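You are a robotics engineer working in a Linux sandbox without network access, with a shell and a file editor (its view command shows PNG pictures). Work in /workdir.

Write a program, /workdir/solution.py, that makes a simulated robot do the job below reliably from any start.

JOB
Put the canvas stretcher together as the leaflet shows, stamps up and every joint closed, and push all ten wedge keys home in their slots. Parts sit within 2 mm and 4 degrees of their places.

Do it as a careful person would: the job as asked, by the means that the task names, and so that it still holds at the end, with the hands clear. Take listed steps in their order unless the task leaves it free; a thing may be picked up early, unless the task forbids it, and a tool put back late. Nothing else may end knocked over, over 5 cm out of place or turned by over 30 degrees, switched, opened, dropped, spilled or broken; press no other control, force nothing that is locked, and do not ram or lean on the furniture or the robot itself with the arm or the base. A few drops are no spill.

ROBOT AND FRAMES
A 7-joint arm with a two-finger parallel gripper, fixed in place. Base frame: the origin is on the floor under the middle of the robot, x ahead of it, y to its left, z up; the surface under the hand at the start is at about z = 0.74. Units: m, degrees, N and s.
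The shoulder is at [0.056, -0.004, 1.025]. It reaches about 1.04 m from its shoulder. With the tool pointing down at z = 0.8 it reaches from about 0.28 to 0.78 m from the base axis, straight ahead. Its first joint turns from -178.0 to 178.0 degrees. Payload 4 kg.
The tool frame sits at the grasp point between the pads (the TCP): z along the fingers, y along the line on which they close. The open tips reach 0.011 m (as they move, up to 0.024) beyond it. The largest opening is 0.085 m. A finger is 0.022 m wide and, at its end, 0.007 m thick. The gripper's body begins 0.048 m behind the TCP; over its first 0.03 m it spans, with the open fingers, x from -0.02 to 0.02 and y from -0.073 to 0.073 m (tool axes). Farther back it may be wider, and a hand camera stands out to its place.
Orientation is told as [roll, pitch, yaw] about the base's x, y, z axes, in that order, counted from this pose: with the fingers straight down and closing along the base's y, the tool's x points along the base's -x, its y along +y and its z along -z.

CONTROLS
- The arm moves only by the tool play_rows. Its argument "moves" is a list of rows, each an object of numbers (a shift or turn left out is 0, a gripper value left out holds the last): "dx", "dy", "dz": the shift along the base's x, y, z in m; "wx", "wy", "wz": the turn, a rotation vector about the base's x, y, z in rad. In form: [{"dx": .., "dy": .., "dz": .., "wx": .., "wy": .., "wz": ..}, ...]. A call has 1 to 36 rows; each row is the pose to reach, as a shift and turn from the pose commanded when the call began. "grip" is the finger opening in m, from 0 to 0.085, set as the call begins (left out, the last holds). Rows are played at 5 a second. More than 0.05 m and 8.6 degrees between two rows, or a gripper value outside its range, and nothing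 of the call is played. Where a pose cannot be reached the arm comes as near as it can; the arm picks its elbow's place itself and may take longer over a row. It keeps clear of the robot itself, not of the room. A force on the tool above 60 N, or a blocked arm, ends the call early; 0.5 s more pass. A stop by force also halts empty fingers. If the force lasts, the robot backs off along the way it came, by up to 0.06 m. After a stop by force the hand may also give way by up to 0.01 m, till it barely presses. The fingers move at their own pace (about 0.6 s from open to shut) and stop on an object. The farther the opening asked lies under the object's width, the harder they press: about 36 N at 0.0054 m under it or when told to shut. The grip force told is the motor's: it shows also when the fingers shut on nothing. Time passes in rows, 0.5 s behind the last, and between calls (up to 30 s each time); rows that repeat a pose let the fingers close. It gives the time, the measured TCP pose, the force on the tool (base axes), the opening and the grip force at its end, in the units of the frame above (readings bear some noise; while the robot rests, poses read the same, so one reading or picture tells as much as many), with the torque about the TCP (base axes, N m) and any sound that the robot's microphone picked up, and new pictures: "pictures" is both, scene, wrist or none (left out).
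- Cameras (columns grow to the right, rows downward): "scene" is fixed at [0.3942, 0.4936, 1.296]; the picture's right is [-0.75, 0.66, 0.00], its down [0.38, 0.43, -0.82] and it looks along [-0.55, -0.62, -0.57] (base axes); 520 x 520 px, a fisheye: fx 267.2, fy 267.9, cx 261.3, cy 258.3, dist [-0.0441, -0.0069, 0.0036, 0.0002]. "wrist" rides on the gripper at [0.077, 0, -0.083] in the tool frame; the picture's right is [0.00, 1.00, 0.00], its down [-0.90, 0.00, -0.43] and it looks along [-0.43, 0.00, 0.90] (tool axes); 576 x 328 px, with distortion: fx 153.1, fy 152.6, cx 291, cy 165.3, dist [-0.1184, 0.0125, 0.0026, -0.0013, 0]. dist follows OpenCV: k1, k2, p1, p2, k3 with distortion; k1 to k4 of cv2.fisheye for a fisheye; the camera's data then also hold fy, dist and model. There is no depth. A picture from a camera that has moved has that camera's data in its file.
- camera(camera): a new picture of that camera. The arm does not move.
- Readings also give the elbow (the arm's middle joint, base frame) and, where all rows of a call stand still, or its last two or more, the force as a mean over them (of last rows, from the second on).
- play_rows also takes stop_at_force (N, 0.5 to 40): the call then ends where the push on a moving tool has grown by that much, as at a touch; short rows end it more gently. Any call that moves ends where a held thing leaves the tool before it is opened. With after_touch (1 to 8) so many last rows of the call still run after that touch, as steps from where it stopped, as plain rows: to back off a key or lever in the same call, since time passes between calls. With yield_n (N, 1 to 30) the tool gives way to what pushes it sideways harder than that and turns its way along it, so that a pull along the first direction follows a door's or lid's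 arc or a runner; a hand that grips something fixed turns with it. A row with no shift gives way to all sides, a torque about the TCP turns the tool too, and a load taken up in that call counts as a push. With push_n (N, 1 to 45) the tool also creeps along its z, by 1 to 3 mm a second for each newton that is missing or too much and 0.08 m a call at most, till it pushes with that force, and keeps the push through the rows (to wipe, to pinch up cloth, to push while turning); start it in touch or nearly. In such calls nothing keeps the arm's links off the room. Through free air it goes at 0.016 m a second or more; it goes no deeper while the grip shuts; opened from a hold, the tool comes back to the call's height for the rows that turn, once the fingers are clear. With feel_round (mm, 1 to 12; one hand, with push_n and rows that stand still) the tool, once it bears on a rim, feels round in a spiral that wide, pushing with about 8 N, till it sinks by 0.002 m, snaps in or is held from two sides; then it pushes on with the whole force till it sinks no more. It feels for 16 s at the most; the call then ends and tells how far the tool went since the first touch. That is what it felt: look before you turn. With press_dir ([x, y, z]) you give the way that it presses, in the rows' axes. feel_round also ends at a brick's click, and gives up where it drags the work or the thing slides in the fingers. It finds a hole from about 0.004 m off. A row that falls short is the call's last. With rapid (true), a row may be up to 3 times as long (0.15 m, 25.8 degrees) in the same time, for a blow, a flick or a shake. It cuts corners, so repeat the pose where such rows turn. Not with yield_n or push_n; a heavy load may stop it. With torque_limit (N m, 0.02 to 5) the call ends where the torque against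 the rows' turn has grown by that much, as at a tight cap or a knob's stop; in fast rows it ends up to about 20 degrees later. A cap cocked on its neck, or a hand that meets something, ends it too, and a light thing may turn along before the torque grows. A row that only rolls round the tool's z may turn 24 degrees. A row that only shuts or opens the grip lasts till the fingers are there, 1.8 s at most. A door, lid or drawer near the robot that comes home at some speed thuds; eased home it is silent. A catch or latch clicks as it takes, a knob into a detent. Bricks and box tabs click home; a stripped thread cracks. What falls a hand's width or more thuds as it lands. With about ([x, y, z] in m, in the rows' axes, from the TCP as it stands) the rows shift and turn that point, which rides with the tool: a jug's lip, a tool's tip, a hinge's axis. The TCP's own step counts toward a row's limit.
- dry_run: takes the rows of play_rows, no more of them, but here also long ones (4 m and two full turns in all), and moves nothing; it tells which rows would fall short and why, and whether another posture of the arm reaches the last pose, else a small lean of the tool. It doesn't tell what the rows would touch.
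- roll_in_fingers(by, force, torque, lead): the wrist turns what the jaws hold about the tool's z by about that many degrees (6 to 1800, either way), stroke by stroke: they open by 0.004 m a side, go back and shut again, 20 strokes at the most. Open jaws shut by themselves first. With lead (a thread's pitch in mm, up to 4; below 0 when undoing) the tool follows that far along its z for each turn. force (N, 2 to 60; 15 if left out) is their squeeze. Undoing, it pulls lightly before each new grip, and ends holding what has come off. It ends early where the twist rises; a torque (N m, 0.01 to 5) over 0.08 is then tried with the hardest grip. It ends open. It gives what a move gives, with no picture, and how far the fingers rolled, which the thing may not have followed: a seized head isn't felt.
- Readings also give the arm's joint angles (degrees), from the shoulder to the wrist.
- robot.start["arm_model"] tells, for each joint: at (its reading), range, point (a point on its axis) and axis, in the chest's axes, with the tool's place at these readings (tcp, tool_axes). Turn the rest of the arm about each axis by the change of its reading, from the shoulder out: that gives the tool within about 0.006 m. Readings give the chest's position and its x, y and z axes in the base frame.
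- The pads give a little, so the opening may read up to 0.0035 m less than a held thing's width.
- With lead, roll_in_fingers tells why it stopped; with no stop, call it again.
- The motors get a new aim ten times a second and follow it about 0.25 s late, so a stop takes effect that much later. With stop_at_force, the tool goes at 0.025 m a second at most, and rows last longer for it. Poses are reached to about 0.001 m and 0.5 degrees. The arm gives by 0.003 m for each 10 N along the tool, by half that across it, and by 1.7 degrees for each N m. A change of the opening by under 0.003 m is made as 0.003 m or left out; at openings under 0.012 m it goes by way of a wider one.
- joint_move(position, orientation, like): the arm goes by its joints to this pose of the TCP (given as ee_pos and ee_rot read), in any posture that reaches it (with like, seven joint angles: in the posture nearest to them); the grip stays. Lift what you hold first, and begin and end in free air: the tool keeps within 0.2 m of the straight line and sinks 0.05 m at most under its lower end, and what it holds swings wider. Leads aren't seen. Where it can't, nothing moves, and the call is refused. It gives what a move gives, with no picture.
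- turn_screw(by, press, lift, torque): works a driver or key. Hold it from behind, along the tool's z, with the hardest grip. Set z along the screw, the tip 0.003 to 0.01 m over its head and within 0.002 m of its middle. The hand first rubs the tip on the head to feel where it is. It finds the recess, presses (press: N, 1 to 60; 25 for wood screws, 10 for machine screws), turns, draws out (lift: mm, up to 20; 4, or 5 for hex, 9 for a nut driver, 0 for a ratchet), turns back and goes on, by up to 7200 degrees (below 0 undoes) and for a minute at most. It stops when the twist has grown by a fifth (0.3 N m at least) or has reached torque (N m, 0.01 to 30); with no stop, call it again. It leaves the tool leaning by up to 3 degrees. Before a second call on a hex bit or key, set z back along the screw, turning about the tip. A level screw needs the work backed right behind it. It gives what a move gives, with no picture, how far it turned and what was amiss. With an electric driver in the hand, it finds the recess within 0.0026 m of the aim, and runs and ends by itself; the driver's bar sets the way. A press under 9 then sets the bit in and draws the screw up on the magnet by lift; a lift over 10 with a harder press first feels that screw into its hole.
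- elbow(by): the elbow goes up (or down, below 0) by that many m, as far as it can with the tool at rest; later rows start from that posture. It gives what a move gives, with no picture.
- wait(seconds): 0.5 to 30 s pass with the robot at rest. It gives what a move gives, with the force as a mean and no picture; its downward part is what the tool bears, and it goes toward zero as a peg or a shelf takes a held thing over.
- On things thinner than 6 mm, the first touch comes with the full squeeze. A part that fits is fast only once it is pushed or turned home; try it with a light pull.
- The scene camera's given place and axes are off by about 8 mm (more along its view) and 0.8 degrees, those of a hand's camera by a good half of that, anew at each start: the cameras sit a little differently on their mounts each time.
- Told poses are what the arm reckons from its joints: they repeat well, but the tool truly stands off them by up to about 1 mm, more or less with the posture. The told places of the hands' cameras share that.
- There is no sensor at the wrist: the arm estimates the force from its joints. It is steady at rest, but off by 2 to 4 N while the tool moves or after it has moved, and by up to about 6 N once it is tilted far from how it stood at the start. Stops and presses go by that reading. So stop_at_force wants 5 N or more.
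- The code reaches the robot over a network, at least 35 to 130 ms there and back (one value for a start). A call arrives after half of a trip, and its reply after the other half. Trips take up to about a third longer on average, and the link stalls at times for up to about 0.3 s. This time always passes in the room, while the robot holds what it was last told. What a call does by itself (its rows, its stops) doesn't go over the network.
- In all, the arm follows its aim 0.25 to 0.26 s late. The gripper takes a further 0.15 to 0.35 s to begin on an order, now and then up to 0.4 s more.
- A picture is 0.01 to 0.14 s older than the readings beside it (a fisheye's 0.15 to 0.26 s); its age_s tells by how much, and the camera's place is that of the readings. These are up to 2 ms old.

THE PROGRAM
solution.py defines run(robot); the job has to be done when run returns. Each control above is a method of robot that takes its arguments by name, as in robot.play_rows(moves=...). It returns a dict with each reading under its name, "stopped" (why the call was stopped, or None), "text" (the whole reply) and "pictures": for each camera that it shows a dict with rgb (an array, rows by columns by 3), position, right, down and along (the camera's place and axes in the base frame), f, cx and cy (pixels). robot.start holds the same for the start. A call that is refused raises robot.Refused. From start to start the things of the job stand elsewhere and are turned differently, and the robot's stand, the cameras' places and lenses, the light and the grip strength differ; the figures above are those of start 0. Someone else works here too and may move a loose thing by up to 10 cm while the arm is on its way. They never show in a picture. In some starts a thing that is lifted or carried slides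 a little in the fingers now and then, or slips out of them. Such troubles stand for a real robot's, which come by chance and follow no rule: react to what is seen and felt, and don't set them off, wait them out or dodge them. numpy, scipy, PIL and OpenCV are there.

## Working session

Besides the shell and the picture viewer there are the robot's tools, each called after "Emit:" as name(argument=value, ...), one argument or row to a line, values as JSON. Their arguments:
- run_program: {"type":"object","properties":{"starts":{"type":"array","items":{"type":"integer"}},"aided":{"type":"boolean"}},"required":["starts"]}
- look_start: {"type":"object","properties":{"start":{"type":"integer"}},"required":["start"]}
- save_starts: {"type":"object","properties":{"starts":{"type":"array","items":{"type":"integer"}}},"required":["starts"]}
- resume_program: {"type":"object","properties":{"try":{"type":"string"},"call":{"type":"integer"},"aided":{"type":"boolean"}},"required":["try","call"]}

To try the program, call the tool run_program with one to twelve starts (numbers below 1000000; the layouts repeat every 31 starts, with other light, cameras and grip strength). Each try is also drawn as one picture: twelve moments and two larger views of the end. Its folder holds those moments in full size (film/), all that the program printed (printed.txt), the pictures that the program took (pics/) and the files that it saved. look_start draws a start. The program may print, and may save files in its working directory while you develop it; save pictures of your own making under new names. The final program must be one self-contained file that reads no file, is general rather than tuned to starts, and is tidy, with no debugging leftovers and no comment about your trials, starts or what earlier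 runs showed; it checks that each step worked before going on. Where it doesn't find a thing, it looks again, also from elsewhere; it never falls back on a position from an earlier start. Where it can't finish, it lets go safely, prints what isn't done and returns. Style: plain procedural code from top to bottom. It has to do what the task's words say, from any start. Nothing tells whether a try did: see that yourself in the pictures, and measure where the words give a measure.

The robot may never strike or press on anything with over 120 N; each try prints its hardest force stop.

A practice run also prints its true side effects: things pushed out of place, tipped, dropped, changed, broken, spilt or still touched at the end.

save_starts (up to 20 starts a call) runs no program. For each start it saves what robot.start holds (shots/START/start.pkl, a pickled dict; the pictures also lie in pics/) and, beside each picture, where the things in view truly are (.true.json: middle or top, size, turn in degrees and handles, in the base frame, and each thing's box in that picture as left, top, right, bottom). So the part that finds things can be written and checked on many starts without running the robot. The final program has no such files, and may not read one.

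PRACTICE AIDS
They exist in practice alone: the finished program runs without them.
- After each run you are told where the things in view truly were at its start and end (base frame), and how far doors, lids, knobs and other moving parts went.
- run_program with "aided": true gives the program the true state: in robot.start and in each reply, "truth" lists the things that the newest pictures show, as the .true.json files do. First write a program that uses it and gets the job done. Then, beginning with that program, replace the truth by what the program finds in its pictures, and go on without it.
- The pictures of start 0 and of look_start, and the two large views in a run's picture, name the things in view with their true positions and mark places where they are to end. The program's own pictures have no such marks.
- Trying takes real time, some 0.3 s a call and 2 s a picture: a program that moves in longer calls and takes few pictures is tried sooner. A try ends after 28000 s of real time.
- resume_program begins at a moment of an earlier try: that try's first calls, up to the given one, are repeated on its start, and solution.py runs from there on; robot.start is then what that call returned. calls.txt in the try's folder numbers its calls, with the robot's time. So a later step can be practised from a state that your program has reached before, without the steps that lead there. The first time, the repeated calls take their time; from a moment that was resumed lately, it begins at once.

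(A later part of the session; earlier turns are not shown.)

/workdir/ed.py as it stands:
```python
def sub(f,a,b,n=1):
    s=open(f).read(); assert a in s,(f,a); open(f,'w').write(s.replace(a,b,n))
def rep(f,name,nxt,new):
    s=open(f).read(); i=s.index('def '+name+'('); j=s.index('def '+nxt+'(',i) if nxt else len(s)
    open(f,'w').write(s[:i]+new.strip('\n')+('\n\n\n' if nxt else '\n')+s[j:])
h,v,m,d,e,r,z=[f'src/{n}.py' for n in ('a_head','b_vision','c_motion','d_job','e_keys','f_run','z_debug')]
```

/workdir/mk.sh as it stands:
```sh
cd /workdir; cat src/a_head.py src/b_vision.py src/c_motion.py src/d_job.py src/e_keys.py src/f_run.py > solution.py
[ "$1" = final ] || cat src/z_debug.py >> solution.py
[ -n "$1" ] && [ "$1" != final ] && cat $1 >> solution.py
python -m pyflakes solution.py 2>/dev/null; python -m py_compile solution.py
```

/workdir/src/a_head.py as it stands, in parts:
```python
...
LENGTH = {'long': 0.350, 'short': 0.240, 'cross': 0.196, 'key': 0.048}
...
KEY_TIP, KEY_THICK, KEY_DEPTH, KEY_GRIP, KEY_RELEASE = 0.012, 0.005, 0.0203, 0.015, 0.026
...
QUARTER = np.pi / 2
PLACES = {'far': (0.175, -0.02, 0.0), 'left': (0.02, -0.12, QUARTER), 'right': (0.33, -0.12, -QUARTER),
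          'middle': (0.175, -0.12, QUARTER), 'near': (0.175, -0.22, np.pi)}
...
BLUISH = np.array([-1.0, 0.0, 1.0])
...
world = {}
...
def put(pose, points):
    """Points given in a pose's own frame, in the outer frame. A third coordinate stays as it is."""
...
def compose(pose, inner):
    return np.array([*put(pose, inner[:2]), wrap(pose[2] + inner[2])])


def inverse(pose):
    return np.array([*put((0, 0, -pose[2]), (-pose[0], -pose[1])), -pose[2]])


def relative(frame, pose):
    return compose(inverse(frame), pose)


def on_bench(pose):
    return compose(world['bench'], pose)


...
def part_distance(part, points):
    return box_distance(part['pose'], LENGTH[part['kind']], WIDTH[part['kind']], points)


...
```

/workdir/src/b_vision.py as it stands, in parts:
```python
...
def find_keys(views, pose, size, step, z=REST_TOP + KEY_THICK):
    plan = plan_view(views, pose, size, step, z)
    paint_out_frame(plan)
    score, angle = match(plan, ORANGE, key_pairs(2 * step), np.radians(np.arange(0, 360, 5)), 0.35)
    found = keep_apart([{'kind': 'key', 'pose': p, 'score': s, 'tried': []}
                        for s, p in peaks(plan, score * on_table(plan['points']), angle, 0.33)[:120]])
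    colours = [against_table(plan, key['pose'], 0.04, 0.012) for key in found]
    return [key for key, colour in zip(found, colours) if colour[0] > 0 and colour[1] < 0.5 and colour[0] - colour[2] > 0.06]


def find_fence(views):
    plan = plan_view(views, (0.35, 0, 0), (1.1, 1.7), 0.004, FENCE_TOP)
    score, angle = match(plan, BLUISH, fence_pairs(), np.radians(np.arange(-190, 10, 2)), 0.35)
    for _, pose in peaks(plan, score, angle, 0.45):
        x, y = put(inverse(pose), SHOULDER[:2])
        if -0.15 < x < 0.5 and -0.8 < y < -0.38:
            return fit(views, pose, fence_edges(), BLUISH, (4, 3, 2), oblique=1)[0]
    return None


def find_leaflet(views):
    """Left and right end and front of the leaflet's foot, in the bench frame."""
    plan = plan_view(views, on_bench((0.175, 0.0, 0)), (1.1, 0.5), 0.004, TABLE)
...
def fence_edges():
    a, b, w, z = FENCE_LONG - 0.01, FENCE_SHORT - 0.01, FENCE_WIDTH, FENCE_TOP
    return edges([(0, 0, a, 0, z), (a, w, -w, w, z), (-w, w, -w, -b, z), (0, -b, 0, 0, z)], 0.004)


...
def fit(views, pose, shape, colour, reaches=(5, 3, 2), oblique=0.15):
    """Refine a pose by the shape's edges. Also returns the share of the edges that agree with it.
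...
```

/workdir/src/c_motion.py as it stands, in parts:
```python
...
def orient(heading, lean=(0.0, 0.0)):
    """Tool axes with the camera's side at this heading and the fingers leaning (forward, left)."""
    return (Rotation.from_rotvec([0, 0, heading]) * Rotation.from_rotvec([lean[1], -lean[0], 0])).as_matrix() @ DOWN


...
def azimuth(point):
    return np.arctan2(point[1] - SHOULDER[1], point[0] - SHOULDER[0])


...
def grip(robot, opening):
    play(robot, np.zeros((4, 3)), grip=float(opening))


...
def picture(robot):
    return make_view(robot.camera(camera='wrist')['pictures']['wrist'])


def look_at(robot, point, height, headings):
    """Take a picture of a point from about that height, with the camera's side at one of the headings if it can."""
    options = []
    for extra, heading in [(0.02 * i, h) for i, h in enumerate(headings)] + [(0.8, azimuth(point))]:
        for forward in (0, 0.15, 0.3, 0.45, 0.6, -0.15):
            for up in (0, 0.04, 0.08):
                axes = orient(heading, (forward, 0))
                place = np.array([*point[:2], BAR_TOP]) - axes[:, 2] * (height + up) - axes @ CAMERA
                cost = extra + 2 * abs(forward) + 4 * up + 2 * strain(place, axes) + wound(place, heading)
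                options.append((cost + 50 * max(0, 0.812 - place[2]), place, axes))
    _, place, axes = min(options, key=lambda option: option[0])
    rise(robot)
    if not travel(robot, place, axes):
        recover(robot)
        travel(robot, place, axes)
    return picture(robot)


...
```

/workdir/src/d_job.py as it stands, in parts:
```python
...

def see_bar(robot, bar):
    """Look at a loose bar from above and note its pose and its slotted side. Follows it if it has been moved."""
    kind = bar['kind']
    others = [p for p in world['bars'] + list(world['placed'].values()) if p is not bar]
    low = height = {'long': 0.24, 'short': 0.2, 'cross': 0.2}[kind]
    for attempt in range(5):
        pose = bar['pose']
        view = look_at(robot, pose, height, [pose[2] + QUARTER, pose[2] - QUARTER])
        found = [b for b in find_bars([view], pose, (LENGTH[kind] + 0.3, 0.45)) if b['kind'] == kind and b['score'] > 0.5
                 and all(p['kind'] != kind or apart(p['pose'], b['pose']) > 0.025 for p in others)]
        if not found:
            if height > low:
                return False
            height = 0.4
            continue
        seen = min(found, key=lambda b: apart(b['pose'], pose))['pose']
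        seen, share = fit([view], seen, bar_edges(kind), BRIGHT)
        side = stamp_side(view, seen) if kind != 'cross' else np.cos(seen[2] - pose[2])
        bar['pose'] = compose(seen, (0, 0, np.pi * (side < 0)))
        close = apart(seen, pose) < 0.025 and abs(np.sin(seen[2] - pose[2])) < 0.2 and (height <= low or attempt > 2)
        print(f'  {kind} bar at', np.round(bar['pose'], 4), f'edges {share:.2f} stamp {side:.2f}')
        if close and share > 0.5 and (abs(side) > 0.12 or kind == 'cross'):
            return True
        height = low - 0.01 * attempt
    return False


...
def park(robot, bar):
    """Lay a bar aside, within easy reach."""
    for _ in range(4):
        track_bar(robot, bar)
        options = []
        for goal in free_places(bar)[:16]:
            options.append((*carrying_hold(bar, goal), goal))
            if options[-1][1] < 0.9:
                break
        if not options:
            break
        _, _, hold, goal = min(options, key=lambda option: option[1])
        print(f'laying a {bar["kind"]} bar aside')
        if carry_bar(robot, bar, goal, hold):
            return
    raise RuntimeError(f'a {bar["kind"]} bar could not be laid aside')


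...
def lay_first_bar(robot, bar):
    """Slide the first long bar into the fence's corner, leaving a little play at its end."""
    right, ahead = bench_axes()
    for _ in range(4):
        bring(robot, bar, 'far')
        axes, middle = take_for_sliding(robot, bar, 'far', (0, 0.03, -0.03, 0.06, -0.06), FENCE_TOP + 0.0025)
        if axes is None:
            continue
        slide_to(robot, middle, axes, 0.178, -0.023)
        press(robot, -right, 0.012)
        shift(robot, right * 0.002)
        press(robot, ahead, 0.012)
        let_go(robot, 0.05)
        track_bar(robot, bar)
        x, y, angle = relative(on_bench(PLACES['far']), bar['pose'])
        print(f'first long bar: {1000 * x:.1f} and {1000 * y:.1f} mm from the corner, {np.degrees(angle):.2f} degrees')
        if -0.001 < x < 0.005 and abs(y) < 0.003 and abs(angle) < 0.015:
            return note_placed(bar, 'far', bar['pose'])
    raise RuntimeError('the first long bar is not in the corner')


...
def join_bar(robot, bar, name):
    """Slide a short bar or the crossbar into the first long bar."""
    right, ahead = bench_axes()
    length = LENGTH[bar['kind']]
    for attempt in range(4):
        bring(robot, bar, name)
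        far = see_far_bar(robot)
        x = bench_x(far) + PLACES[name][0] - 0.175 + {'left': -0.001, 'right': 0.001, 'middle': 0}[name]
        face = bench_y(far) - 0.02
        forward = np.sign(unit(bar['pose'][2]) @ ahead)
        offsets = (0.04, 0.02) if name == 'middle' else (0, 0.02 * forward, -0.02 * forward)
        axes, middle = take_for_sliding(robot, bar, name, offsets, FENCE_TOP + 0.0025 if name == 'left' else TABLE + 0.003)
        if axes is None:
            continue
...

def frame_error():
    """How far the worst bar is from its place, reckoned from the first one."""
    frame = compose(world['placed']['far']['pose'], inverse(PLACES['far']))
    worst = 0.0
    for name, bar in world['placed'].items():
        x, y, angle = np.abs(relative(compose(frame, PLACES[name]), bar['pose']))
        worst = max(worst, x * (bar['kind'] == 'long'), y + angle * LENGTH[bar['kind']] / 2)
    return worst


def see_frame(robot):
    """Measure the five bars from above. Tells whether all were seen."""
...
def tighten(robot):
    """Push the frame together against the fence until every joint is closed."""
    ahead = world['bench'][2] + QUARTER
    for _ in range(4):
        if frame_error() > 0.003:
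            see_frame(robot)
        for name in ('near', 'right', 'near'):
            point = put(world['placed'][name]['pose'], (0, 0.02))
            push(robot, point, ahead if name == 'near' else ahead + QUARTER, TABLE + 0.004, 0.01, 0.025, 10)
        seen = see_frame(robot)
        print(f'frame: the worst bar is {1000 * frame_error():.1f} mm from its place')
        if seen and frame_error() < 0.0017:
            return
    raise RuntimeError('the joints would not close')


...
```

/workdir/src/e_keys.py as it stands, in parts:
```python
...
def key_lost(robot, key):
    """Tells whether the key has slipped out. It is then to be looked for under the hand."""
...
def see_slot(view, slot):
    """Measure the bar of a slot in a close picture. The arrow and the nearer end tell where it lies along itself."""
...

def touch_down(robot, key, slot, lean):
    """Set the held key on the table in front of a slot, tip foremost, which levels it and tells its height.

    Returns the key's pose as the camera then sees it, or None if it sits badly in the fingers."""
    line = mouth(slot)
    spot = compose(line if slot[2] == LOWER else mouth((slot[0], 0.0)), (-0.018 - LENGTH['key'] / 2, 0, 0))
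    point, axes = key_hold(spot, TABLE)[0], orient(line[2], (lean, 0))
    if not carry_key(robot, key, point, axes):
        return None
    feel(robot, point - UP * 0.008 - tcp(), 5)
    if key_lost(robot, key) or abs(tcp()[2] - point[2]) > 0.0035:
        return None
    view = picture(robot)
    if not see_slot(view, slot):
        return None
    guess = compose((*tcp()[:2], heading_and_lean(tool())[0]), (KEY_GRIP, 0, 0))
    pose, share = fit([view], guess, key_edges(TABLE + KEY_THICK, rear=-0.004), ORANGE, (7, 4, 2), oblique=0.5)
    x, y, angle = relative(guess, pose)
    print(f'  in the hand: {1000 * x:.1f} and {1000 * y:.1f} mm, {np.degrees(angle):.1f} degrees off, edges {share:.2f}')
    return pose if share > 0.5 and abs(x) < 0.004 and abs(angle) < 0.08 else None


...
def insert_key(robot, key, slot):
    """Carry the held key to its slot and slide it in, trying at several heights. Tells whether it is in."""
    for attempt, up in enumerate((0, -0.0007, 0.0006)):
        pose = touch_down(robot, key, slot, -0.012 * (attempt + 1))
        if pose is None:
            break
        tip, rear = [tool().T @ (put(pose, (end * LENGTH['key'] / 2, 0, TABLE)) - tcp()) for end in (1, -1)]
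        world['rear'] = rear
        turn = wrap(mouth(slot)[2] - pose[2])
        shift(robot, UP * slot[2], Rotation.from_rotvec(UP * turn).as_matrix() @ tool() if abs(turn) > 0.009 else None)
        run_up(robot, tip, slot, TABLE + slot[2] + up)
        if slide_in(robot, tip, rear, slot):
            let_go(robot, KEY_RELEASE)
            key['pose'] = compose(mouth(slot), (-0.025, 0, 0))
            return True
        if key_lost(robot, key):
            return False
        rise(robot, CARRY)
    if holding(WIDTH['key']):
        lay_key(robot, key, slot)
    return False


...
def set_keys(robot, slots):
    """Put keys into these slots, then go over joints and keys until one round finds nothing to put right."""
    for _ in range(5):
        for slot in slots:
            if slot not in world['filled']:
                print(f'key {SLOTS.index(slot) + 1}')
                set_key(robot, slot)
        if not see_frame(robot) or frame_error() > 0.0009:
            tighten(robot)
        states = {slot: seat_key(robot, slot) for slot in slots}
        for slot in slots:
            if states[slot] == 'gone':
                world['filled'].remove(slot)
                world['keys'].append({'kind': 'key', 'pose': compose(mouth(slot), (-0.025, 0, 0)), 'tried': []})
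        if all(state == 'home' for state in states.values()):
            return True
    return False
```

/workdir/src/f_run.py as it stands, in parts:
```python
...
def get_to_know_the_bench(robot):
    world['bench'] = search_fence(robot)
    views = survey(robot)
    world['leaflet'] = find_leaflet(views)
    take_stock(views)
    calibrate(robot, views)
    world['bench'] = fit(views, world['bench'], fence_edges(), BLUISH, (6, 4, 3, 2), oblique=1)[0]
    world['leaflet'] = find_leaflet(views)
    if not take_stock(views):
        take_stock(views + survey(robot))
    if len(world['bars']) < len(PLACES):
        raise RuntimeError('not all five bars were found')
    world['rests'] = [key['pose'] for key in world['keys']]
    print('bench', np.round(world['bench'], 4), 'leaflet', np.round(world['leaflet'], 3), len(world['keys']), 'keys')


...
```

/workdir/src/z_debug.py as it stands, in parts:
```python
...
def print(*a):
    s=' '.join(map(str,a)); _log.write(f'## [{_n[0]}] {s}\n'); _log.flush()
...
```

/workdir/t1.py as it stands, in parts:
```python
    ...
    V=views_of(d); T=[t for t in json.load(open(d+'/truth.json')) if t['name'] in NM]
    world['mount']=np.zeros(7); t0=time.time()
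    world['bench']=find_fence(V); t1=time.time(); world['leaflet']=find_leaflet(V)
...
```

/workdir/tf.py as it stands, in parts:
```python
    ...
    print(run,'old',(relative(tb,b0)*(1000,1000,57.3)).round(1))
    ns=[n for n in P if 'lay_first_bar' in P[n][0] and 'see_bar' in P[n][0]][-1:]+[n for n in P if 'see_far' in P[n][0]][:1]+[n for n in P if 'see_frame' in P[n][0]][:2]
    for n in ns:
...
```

View /workdir/v/w.png

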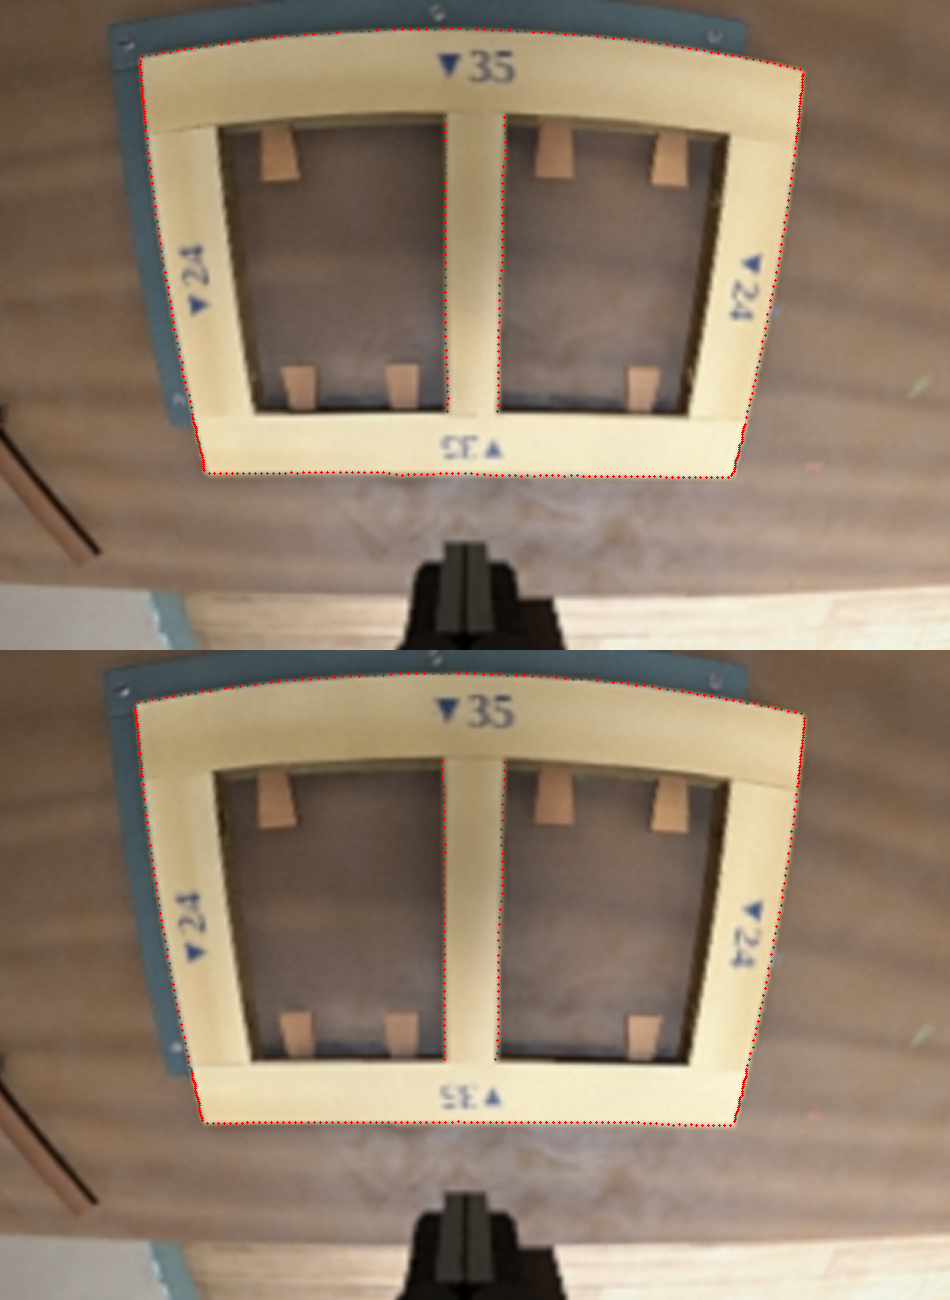

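```bash
cd /workdir && cp -r src src_bak2 && python - <<'E'
from ed import *
sub(v,"if colour[0] > 0 and colour[1] < 0.5 and colour[0] - colour[2] > 0.06]",
 "\n            if colour[1] < 0.5 and colour[0] > -0.4 * (key['score'] > 0.6) and colour[0] - colour[2] > 0.06 + 0.2 * (colour[0] < 0)]")
sub(v,"zip(found, colours) \n","zip(found, colours)\n")
sub(m,'''    """Take a picture of a point from about that height, with the camera's side at one of the headings if it can."""
    options = []
    for extra, heading in [(0.02 * i, h) for i, h in enumerate(headings)] + [(0.8, azimuth(point))]:''',
'''    """Take a picture of a point from about that height, with the camera's side near one of the headings if it can.

    The camera is held a little askew, because an edge along a row of pixels cannot be measured finely."""
    options = []
    for extra, heading in [(0.02 * i, h + 0.1) for i, h in enumerate(headings)] + [(0.8, azimuth(point))]:''')
sub(d,'''def see_bar(robot, bar):''','''def see_fence(robot):
    """Measure the fence from above, by those of its edges that no bar lies against."""
    view = look_at(robot, on_bench(PLACES['far']), 0.24, [world['bench'][2] + QUARTER])
    shape = fence_edges()
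    for reaches in ((10, 6), (4, 2)):
        clear = np.min([part_distance(bar, put(world['bench'], shape[:, :2])) for bar in world['bars']], 0) > 0.013
        pose, share = fit([view], world['bench'], shape[clear], BLUISH, reaches, oblique=1)
        print('  fence', np.round(relative(world['bench'], pose) * (1000, 1000, 57.3), 1), round(share, 2))
        if share > 0.4:
            world['bench'] = pose


def see_bar(robot, bar):''')
sub(r,"""    world['rests'] = [key""","""    see_fence(robot)
    world['rests'] = [key""")
sub(d,"if -0.001 < x < 0.005 and abs(y) < 0.003 and abs(angle) < 0.015:","if -0.003 < x < 0.005 and abs(y) < 0.003 and abs(angle) < 0.015:")
sub(e,"""def touch_down(robot, key, slot, lean):
    \"\"\"Set the held key on the table in front of a slot, tip foremost, which levels it and tells its height.
""","""def touch_down(robot, key, slot):
    \"\"\"Set the held key on the table in front of a slot and grip it anew, which levels it and tells its height.
""")
sub(e,"orient(line[2], (lean, 0))\n    if not carry_key","orient(line[2])\n    if not carry_key")
sub(e,"""        return None
    view = picture(robot)
    if not see_slot(view, slot):""","""        return None
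    grip(robot, KEY_RELEASE)
    grip(robot, 0)
    view = picture(robot)
    if key_lost(robot, key) or not see_slot(view, slot):""")
sub(e,"""    for attempt, up in enumerate((0, -0.0007, 0.0006)):
        pose = touch_down(robot, key, slot, -0.012 * (attempt + 1))""","""    for up in (0, -0.0007, 0.0006):
        pose = touch_down(robot, key, slot)""")
rep(d,'frame_error','see_frame','''
def frame_error():
    """How far the worst bar stands off its place, reckoned from the first one. The outer bars cannot lie too far in."""
    frame = compose(world['placed']['far']['pose'], inverse(PLACES['far']))
    worst = 0.0
    for name, bar in world['placed'].items():
        x, y, angle = relative(compose(frame, PLACES[name]), bar['pose'])
        along, across = abs(x) * (bar['kind'] == 'long'), abs(y) if name == 'middle' else y
        worst = max(worst, along, across + abs(angle) * (LENGTH[bar['kind']] / 2 - 0.02))
    return worst
''')
sub(d,"""    for _ in range(4):
        if frame_error() > 0.003:""","""    for attempt in range(4):
        if frame_error() > 0.003:""")
sub(d,"if seen and frame_error() < 0.0017:","if seen and frame_error() < 0.0015 + 0.0003 * attempt:")
sub(e,"frame_error() > 0.0009:","frame_error() > 0.001:")
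E
grep -n "colour\[1\]" -B2 -A2 src/b_vision.py; python t1.py 2>&1 | cut -c1-330
```

```text
182-    colours = [against_table(plan, key['pose'], 0.04, 0.012) for key in found]
183-    return [key for key, colour in zip(found, colours)
184:            if colour[1] < 0.5 and colour[0] > -0.4 * (key['score'] > 0.6) and colour[0] - colour[2] > 0.06 + 0.2 * (colour[0] < 0)]
185-
186-
runs/012_start5 [ 0.546  0.264 -1.567] sh [ 0.262 -0.489] leaf [-0.049  0.371  0.044]
Traceback (most recent call last):
  File "/workdir/t1.py", line 13, in <module>
    B=find_bars(V,c,(1.45,0.75)); t2=time.time(); K=find_keys(V,c,(1.45,0.75),0.002); t3=time.time()
                                                    ~~~~~~~~~^^^^^^^^^^^^^^^^^^^^^^^
  File "<string>", line 284, in find_keys
  File "<string>", line 274, in paint_out_frame
KeyError: 'placed'
```

```bash
cd /workdir && sed -i "s/world\['mount'\]=np.zeros(7); t0/world['mount']=np.zeros(7); world['placed']={}; t0/" t1.py && python t1.py 2>&1 | cut -c1-330; bash mk.sh
```

```text
runs/012_start5 [ 0.546  0.264 -1.567] sh [ 0.262 -0.489] leaf [-0.049  0.371  0.044]
   s0.90(6,-1) l0.90(6,0) l0.90(6,1) s0.86(6,-0) c0.62(11,2) k0.82(8,-2) k0.81(7,3) k0.78(6,-2) k0.77(7,-2) k0.76(8,3) k0.76(7,3) k0.75(7,3) k0.71(6,-2) k0.69(5,3) k0.67(5,3) k0.36FALSE[ 0.04 -0.22  0.43] k0.34FALSE[ 0.26 -0.01  0.17] t 1.6 2.5 1.7
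runs/013_start0 [ 0.68  -0.307 -2.354] sh [ 0.221 -0.657] leaf [-0.025  0.399  0.084]
   l0.92(7,1) l0.90(7,1) c0.88(9,2) s0.87(9,1) s0.77(10,-1) k0.83(7,3) k0.81(8,3) k0.80(6,0) k0.79(6,0) k0.78(8,3) k0.76(8,3) k0.76(9,3) k0.74(7,0) k0.73(8,0) k0.70(6,0) t 1.7 2.4 1.9
runs/013_start10 [ 0.543  0.154 -1.574] sh [ 0.155 -0.484] leaf [-0.089  0.343  0.056]
   s0.92(2,1) c0.89(2,-1) l0.87(3,-1) l0.87(2,-1) s0.87(4,-1) k0.84(4,0) k0.84(2,0) k0.84(3,0) k0.83(2,0) k0.82(3,0) k0.81(3,-3) k0.79(3,2) k0.79(4,2) k0.78(3,2) k0.77(3,-3) t 1.5 2.2 1.7
runs/013_start11 [ 0.677 -0.307 -2.363] sh [ 0.224 -0.653] leaf [0.027 0.455 0.064]
   c0.91(6,0) l0.91(6,1) s0.91(8,0) s0.88(8,1) l0.87(6,1) k0.80(8,-1) k0.78(7,-1) k0.76(7,0) k0.75(8,-1) k0.74(7,-1) k0.73(8,4) k0.70(7,0) k0.65(7,0) k0.65(6,5) k0.62(8,0) t 1.5 2.3 1.7
runs/013_start14 [ 0.573 -0.274 -2.353] sh [ 0.169 -0.559] leaf [-0.089  0.339  0.088]
   s0.91(6,0) l0.91(5,1) l0.90(7,1) s0.90(7,0) c0.85(8,1) k0.79(7,1) k0.78(8,-1) k0.78(7,-1) k0.78(6,-1) k0.77(7,1) k0.77(7,1) k0.75(6,1) k0.73(8,1) k0.73(8,-1) k0.68(9,-1) t 1.5 2.5 1.7
runs/013_start15 [ 0.603 -0.242 -2.36 ] sh [ 0.216 -0.556] leaf [-0.017  0.403  0.06 ]
   l0.93(8,-1) c0.93(5,0) l0.91(6,0) s0.89(6,0) s0.88(6,-1) k0.83(6,3) k0.81(7,-3) k0.80(7,2) k0.80(6,-2) k0.79(7,2) k0.77(7,-2) k0.77(8,2) k0.77(6,-3) k0.77(6,-2) k0.76(6,-2) t 1.4 2.3 1.7
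runs/013_start2 [ 0.453  0.469 -0.785] sh [ 0.052 -0.611] leaf [0.083 0.539 0.032]
   s0.93(7,0) s0.91(5,-1) c0.90(6,1) l0.90(6,1) l0.87(6,0) k0.79(6,1) k0.78(7,4) k0.77(7,-1) k0.77(8,1) k0.76(7,1) k0.75(6,1) k0.72(7,4) k0.72(6,-1) k0.72(7,1) k0.69(8,4) t 1.5 2.2 1.6
runs/013_start3 [ 0.566 -0.342 -2.343] sh [ 0.109 -0.603] leaf [-0.117  0.299  0.076]
   c0.91(1,0) s0.90(2,0) l0.89(1,-1) l0.86(1,0) s0.83(3,1) k0.82(1,1) k0.81(2,1) k0.81(0,1) k0.80(1,1) k0.79(3,0) k0.78(3,0) k0.76(3,0) k0.75(2,0) k0.75(1,-4) k0.73(2,0) k0.35FALSE[ 0.23 -0.22 -0.01] k0.33FALSE[ 0.33 -0.19  2.43] t 1.5 2.3 1.8
runs/013_start4 [ 0.569 -0.267 -2.35 ] sh [ 0.169 -0.552] leaf [0.043 0.467 0.064]
   l0.90(6,1) c0.90(9,1) s0.89(6,0) l0.89(6,-1) s0.88(8,-1) k0.79(8,-2) k0.78(8,-2) k0.77(8,-3) k0.75(8,2) k0.75(7,-2) k0.74(8,-2) k0.73(7,-2) k0.72(8,2) k0.72(7,2) k0.71(6,2) k0.35FALSE[ 0.5  -0.14 -1.84] t 1.6 2.4 1.7
runs/013_start6 [ 0.527 -0.308 -2.354] sh [ 0.113 -0.549] leaf [0.051 0.491 0.092]
   l0.91(3,1) l0.90(7,-1) s0.90(3,-1) c0.86(5,-3) s0.86(6,-1) k0.80(6,-1) k0.79(5,-1) k0.77(1,1) k0.77(2,1) k0.75(6,-1) k0.75(2,1) k0.74(4,-1) k0.73(3,-4) k0.73(7,-1) k0.72(3,1) t 1.4 2.4 1.8
runs/013_start8 [ 0.639 -0.204 -2.359] sh [ 0.268 -0.554] leaf [-0.065  0.363  0.1  ]
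   c0.93(5,0) s0.92(5,0) s0.86(7,0) l0.85(3,0) l0.69(10,-3) k0.81(5,3) k0.80(6,3) k0.79(5,3) k0.79(5,3) k0.78(4,-2) k0.77(6,-2) k0.77(8,-2) k0.75(5,-2) k0.75(7,-2) k0.69(5,3) t 1.5 2.6 1.8
```

Emit:
run_program(
  starts=[2,6,8,9,10,11],
  aided=true,
)

```text
start 2: the program ran to its end; ended at 1106 s after 763 calls; force stops 0; side effects: none; picture: runs/023_start2/film.png
truly, at the start (base frame, m): short stretcher bar middle [0.205, 0.71, 0.75], turned 42.0 degrees; short stretcher bar middle [0.886, -0.126, 0.75], turned 41.0 degrees; crossbar middle [0.265, 0.45, 0.75], turned 69.0 degrees; long stretcher bar middle [0.519, 0.119, 0.75], turned -16.0 degrees; wedge key middle [0.157, 0.551, 0.751], turned -146.0 degrees; wedge key middle [0.635, -0.077, 0.751], turned 11.0 degrees; wedge key middle [0.2, 0.58, 0.751], turned -146.0 degrees; wedge key middle [0.687, -0.068, 0.751], turned 11.0 degrees; wedge key middle [0.244, 0.609, 0.751], turned -146.0 degrees; wedge key middle [0.738, -0.058, 0.751], turned 11.0 degrees; wedge key middle [0.287, 0.638, 0.751], turned -146.0 degrees; wedge key middle [0.789, -0.048, 0.751], turned 11.0 degrees; wedge key middle [0.33, 0.667, 0.751], turned -146.0 degrees; wedge key middle [0.84, -0.039, 0.751], turned 11.0 degrees; long stretcher bar middle [0.558, 0.318, 0.75], turned -45.0 degrees
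truly, at the end (base frame, m): short stretcher bar middle [0.378, 0.358, 0.75], turned 45.0 degrees; short stretcher bar middle [0.597, 0.139, 0.75], turned -135.0 degrees; crossbar middle [0.488, 0.248, 0.75], turned 45.0 degrees; long stretcher bar middle [0.417, 0.178, 0.75], turned 135.0 degrees; wedge key middle [0.466, 0.377, 0.746], turned -44.0 degrees; wedge key middle [0.572, 0.272, 0.746], turned -45.0 degrees; wedge key middle [0.617, 0.226, 0.746], turned -44.0 degrees; wedge key middle [0.51, 0.119, 0.746], turned 135.0 degrees; wedge key middle [0.404, 0.225, 0.746], turned 135.0 degrees; wedge key middle [0.617, 0.193, 0.753], turned -135.0 degrees; wedge key middle [0.432, 0.378, 0.753], turned 44.0 degrees; wedge key middle [0.544, 0.119, 0.753], turned -134.0 degrees; long stretcher bar middle [0.558, 0.319, 0.75], turned -45.0 degrees; leaflet middle [0.764, 0.35, 0.873], turned -52.0 degrees; key rest middle [0.739, -0.06, 0.744], turned -79.0 degrees
## [761] done: the frame is closed and all ten keys are home

start 6: the program ran to its end; ended at 1119 s after 778 calls; force stops 0; side effects: none; picture: runs/023_start6/film.png
truly, at the start (base frame, m): short stretcher bar middle [0.544, -0.134, 0.75], turned -65.0 degrees; short stretcher bar middle [0.027, -0.554, 0.75], turned -47.0 degrees; crossbar middle [0.342, -0.185, 0.75], turned -65.0 degrees; long stretcher bar middle [0.118, -0.487, 0.75], turned 135.0 degrees; wedge key middle [0.608, -0.029, 0.751], turned 154.0 degrees; wedge key middle [-0.005, -0.63, 0.751], turned -54.0 degrees; wedge key middle [0.655, -0.052, 0.751], turned 154.0 degrees; wedge key middle [0.025, -0.672, 0.751], turned -54.0 degrees; wedge key middle [0.701, -0.074, 0.751], turned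 154.0 degrees; wedge key middle [0.056, -0.714, 0.751], turned -54.0 degrees; wedge key middle [0.748, -0.097, 0.751], turned 154.0 degrees; wedge key middle [0.086, -0.757, 0.751], turned -54.0 degrees; wedge key middle [0.795, -0.12, 0.751], turned 154.0 degrees; wedge key middle [0.117, -0.799, 0.751], turned -54.0 degrees; long stretcher bar middle [0.232, -0.361, 0.75], turned -3.0 degrees
truly, at the end (base frame, m): short stretcher bar middle [0.429, -0.237, 0.75], turned -45.0 degrees; short stretcher bar middle [0.209, -0.457, 0.75], turned 135.0 degrees; crossbar middle [0.319, -0.347, 0.75], turned -45.0 degrees; long stretcher bar middle [0.248, -0.276, 0.75], turned 45.0 degrees; wedge key middle [0.448, -0.325, 0.746], turned -133.0 degrees; wedge key middle [0.297, -0.476, 0.746], turned -135.0 degrees; wedge key middle [0.342, -0.431, 0.746], turned -133.0 degrees; wedge key middle [0.296, -0.262, 0.746], turned 45.0 degrees; wedge key middle [0.189, -0.368, 0.746], turned 45.0 degrees; wedge key middle [0.375, -0.217, 0.753], turned -46.0 degrees; wedge key middle [0.341, -0.218, 0.746], turned 45.0 degrees; wedge key middle [0.262, -0.476, 0.753], turned 135.0 degrees; wedge key middle [0.448, -0.29, 0.753], turned -46.0 degrees; wedge key middle [0.189, -0.403, 0.753], turned 133.0 degrees; long stretcher bar middle [0.39, -0.417, 0.75], turned -135.0 degrees; leaflet middle [0.468, -0.631, 0.873], turned -134.0 degrees
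## [777] done: the frame is closed and all ten keys are home

start 8: the program ran to its end; ended at 1081 s after 769 calls; force stops 0; side effects: none; picture: runs/023_start8/film.png
truly, at the start (base frame, m): short stretcher bar middle [0.634, 0.022, 0.75], turned 132.0 degrees; short stretcher bar middle [0.171, -0.476, 0.75], turned -42.0 degrees; crossbar middle [0.854, -0.105, 0.75], turned -114.0 degrees; long stretcher bar middle [0.223, -0.423, 0.75], turned 134.0 degrees; wedge key middle [0.7, 0.189, 0.751], turned 117.0 degrees; wedge key middle [0.028, -0.463, 0.751], turned -48.0 degrees; wedge key middle [0.723, 0.143, 0.751], turned 117.0 degrees; wedge key middle [0.063, -0.501, 0.751], turned -48.0 degrees; wedge key middle [0.747, 0.096, 0.751], turned 117.0 degrees; wedge key middle [0.098, -0.54, 0.751], turned -48.0 degrees; wedge key middle [0.77, 0.05, 0.751], turned 117.0 degrees; wedge key middle [0.133, -0.578, 0.751], turned -48.0 degrees; wedge key middle [0.793, 0.003, 0.751], turned 117.0 degrees; wedge key middle [0.168, -0.617, 0.751], turned -48.0 degrees; long stretcher bar middle [0.334, -0.253, 0.75], turned 97.0 degrees; key rest middle [0.096, -0.541, 0.744], turned -138.0 degrees
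truly, at the end (base frame, m): short stretcher bar middle [0.535, -0.131, 0.75], turned -45.0 degrees; short stretcher bar middle [0.316, -0.35, 0.75], turned 135.0 degrees; crossbar middle [0.425, -0.241, 0.75], turned -45.0 degrees; long stretcher bar middle [0.354, -0.17, 0.75], turned 45.0 degrees; wedge key middle [0.554, -0.219, 0.746], turned -135.0 degrees; wedge key middle [0.481, -0.111, 0.753], turned -45.0 degrees; wedge key middle [0.449, -0.324, 0.746], turned -136.0 degrees; wedge key middle [0.554, -0.184, 0.753], turned -46.0 degrees; wedge key middle [0.403, -0.37, 0.746], turned -136.0 degrees; wedge key middle [0.369, -0.37, 0.753], turned 136.0 degrees; wedge key middle [0.296, -0.263, 0.746], turned 46.0 degrees; wedge key middle [0.296, -0.296, 0.753], turned 134.0 degrees; wedge key middle [0.403, -0.157, 0.746], turned 45.0 degrees; long stretcher bar middle [0.496, -0.311, 0.75], turned -135.0 degrees; leaflet middle [0.684, -0.449, 0.873], turned -130.0 degrees; key rest middle [0.096, -0.541, 0.744], turned -138.0 degrees
## [768] done: the frame is closed and all ten keys are home

start 9: the program ran to its end; ended at 1088 s after 766 calls; force stops 0; side effects: none; picture: runs/023_start9/film.png
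truly, at the start (base frame, m): short stretcher bar middle [0.379, -0.322, 0.75], turned 91.0 degrees; short stretcher bar middle [0.219, -0.654, 0.75], turned -52.0 degrees; crossbar middle [0.607, -0.068, 0.75], turned 111.0 degrees; long stretcher bar middle [0.244, -0.531, 0.75], turned 142.0 degrees; wedge key middle [0.626, 0.054, 0.751], turned 137.0 degrees; wedge key middle [0.015, -0.66, 0.751], turned -35.0 degrees; wedge key middle [0.665, 0.018, 0.751], turned 137.0 degrees; wedge key middle [0.058, -0.69, 0.751], turned -35.0 degrees; wedge key middle [0.703, -0.017, 0.751], turned 137.0 degrees; wedge key middle [0.1, -0.72, 0.751], turned -35.0 degrees; wedge key middle [0.741, -0.053, 0.751], turned 137.0 degrees; wedge key middle [0.143, -0.75, 0.751], turned -35.0 degrees; wedge key middle [0.779, -0.088, 0.751], turned 137.0 degrees; wedge key middle [0.186, -0.78, 0.751], turned -35.0 degrees; long stretcher bar middle [0.495, -0.452, 0.75], turned -135.0 degrees; key rest middle [0.704, -0.016, 0.744], turned -133.0 degrees
truly, at the end (base frame, m): short stretcher bar middle [0.535, -0.272, 0.75], turned -45.0 degrees; short stretcher bar middle [0.316, -0.491, 0.75], turned 135.0 degrees; crossbar middle [0.425, -0.382, 0.75], turned 135.0 degrees; long stretcher bar middle [0.354, -0.311, 0.75], turned 45.0 degrees; wedge key middle [0.554, -0.36, 0.746], turned -135.0 degrees; wedge key middle [0.296, -0.404, 0.746], turned 46.0 degrees; wedge key middle [0.448, -0.466, 0.746], turned -134.0 degrees; wedge key middle [0.403, -0.511, 0.746], turned -136.0 degrees; wedge key middle [0.402, -0.298, 0.746], turned 45.0 degrees; wedge key middle [0.37, -0.51, 0.753], turned 135.0 degrees; wedge key middle [0.555, -0.326, 0.753], turned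 -46.0 degrees; wedge key middle [0.296, -0.438, 0.753], turned 135.0 degrees; long stretcher bar middle [0.496, -0.452, 0.75], turned -135.0 degrees; leaflet middle [0.597, -0.673, 0.873], turned -131.0 degrees
## [765] done: the frame is closed and all ten keys are home

start 10: the program ran to its end; ended at 343 s after 171 calls; force stops 0; side effects: none; picture: runs/023_start10/film.png
truly, at the start (base frame, m): short stretcher bar middle [0.55, 0.337, 0.75], turned -1.0 degrees; short stretcher bar middle [0.35, -0.359, 0.75], turned 1.0 degrees; crossbar middle [0.334, 0.486, 0.75], turned 13.0 degrees; long stretcher bar middle [0.42, -0.276, 0.75], turned -175.0 degrees; wedge key middle [0.267, 0.386, 0.751], turned -175.0 degrees; wedge key middle [0.409, -0.537, 0.751], turned 33.0 degrees; wedge key middle [0.319, 0.39, 0.751], turned -175.0 degrees; wedge key middle [0.452, -0.508, 0.751], turned 33.0 degrees; wedge key middle [0.371, 0.395, 0.751], turned -175.0 degrees; wedge key middle [0.496, -0.48, 0.751], turned 33.0 degrees; wedge key middle [0.423, 0.399, 0.751], turned -175.0 degrees; wedge key middle [0.54, -0.452, 0.751], turned 33.0 degrees; wedge key middle [0.474, 0.403, 0.751], turned -175.0 degrees; wedge key middle [0.583, -0.424, 0.751], turned 33.0 degrees; long stretcher bar middle [0.386, -0.048, 0.75], turned -105.0 degrees; key rest middle [0.371, 0.397, 0.744], turned -85.0 degrees
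truly, at the end (base frame, m): short stretcher bar middle [0.55, 0.337, 0.75], turned -1.0 degrees; short stretcher bar middle [0.35, -0.359, 0.75], turned 1.0 degrees; crossbar middle [0.334, 0.486, 0.75], turned 13.0 degrees; long stretcher bar middle [0.421, -0.273, 0.75], turned -173.0 degrees; wedge key middle [0.267, 0.386, 0.751], turned -175.0 degrees; wedge key middle [0.409, -0.537, 0.751], turned 33.0 degrees; wedge key middle [0.319, 0.39, 0.751], turned -175.0 degrees; wedge key middle [0.452, -0.508, 0.751], turned 33.0 degrees; wedge key middle [0.371, 0.395, 0.751], turned -175.0 degrees; wedge key middle [0.496, -0.48, 0.751], turned 33.0 degrees; wedge key middle [0.423, 0.399, 0.751], turned -175.0 degrees; wedge key middle [0.54, -0.452, 0.751], turned 33.0 degrees; wedge key middle [0.474, 0.403, 0.751], turned -175.0 degrees; wedge key middle [0.583, -0.424, 0.751], turned 33.0 degrees; long stretcher bar middle [0.386, -0.048, 0.75], turned -105.0 degrees; key rest middle [0.497, -0.482, 0.744], turned -57.0 degrees
## [170] not done: the far bar could not be laid ready; 0 of 5 bars are joined and 0 of 10 keys are in

start 11: the program ran to its end; ended at 1413 s after 972 calls; force stops 0; side effects: none; picture: runs/023_start11/film.png
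truly, at the start (base frame, m): short stretcher bar middle [0.619, -0.071, 0.75], turned 154.0 degrees; short stretcher bar middle [0.187, -0.548, 0.75], turned -55.0 degrees; crossbar middle [0.804, -0.249, 0.75], turned 88.0 degrees; long stretcher bar middle [0.434, -0.416, 0.75], turned 81.0 degrees; wedge key middle [0.049, -0.615, 0.751], turned -34.0 degrees; wedge key middle [0.092, -0.644, 0.751], turned -34.0 degrees; wedge key middle [0.135, -0.673, 0.751], turned -34.0 degrees; wedge key middle [0.178, -0.702, 0.751], turned -34.0 degrees; wedge key middle [0.221, -0.732, 0.751], turned -34.0 degrees; long stretcher bar middle [0.378, -0.211, 0.75], turned 51.0 degrees; key rest middle [0.134, -0.675, 0.744], turned -124.0 degrees
truly, at the end (base frame, m): short stretcher bar middle [0.567, -0.235, 0.75], turned -46.0 degrees; short stretcher bar middle [0.318, -0.431, 0.75], turned 137.0 degrees; crossbar middle [0.449, -0.338, 0.75], turned 135.0 degrees; long stretcher bar middle [0.522, -0.411, 0.75], turned -138.0 degrees; wedge key middle [0.474, -0.422, 0.746], turned -139.0 degrees; wedge key middle [0.426, -0.464, 0.746], turned -141.0 degrees; wedge key middle [0.183, -0.547, 0.748], turned 63.0 degrees; wedge key middle [0.421, -0.252, 0.746], turned 38.0 degrees; wedge key middle [0.305, -0.346, 0.746], turned 41.0 degrees; wedge key middle [0.472, -0.212, 0.746], turned 38.0 degrees; wedge key middle [0.374, -0.445, 0.753], turned 143.0 degrees; long stretcher bar middle [0.373, -0.259, 0.75], turned 38.0 degrees; leaflet middle [0.616, -0.593, 0.873], turned -134.0 degrees; key rest middle [0.134, -0.676, 0.744], turned -124.0 degrees
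## [971] not done: a key would not go into the right bar; 5 of 5 bars are joined and 9 of 10 keys are in
```

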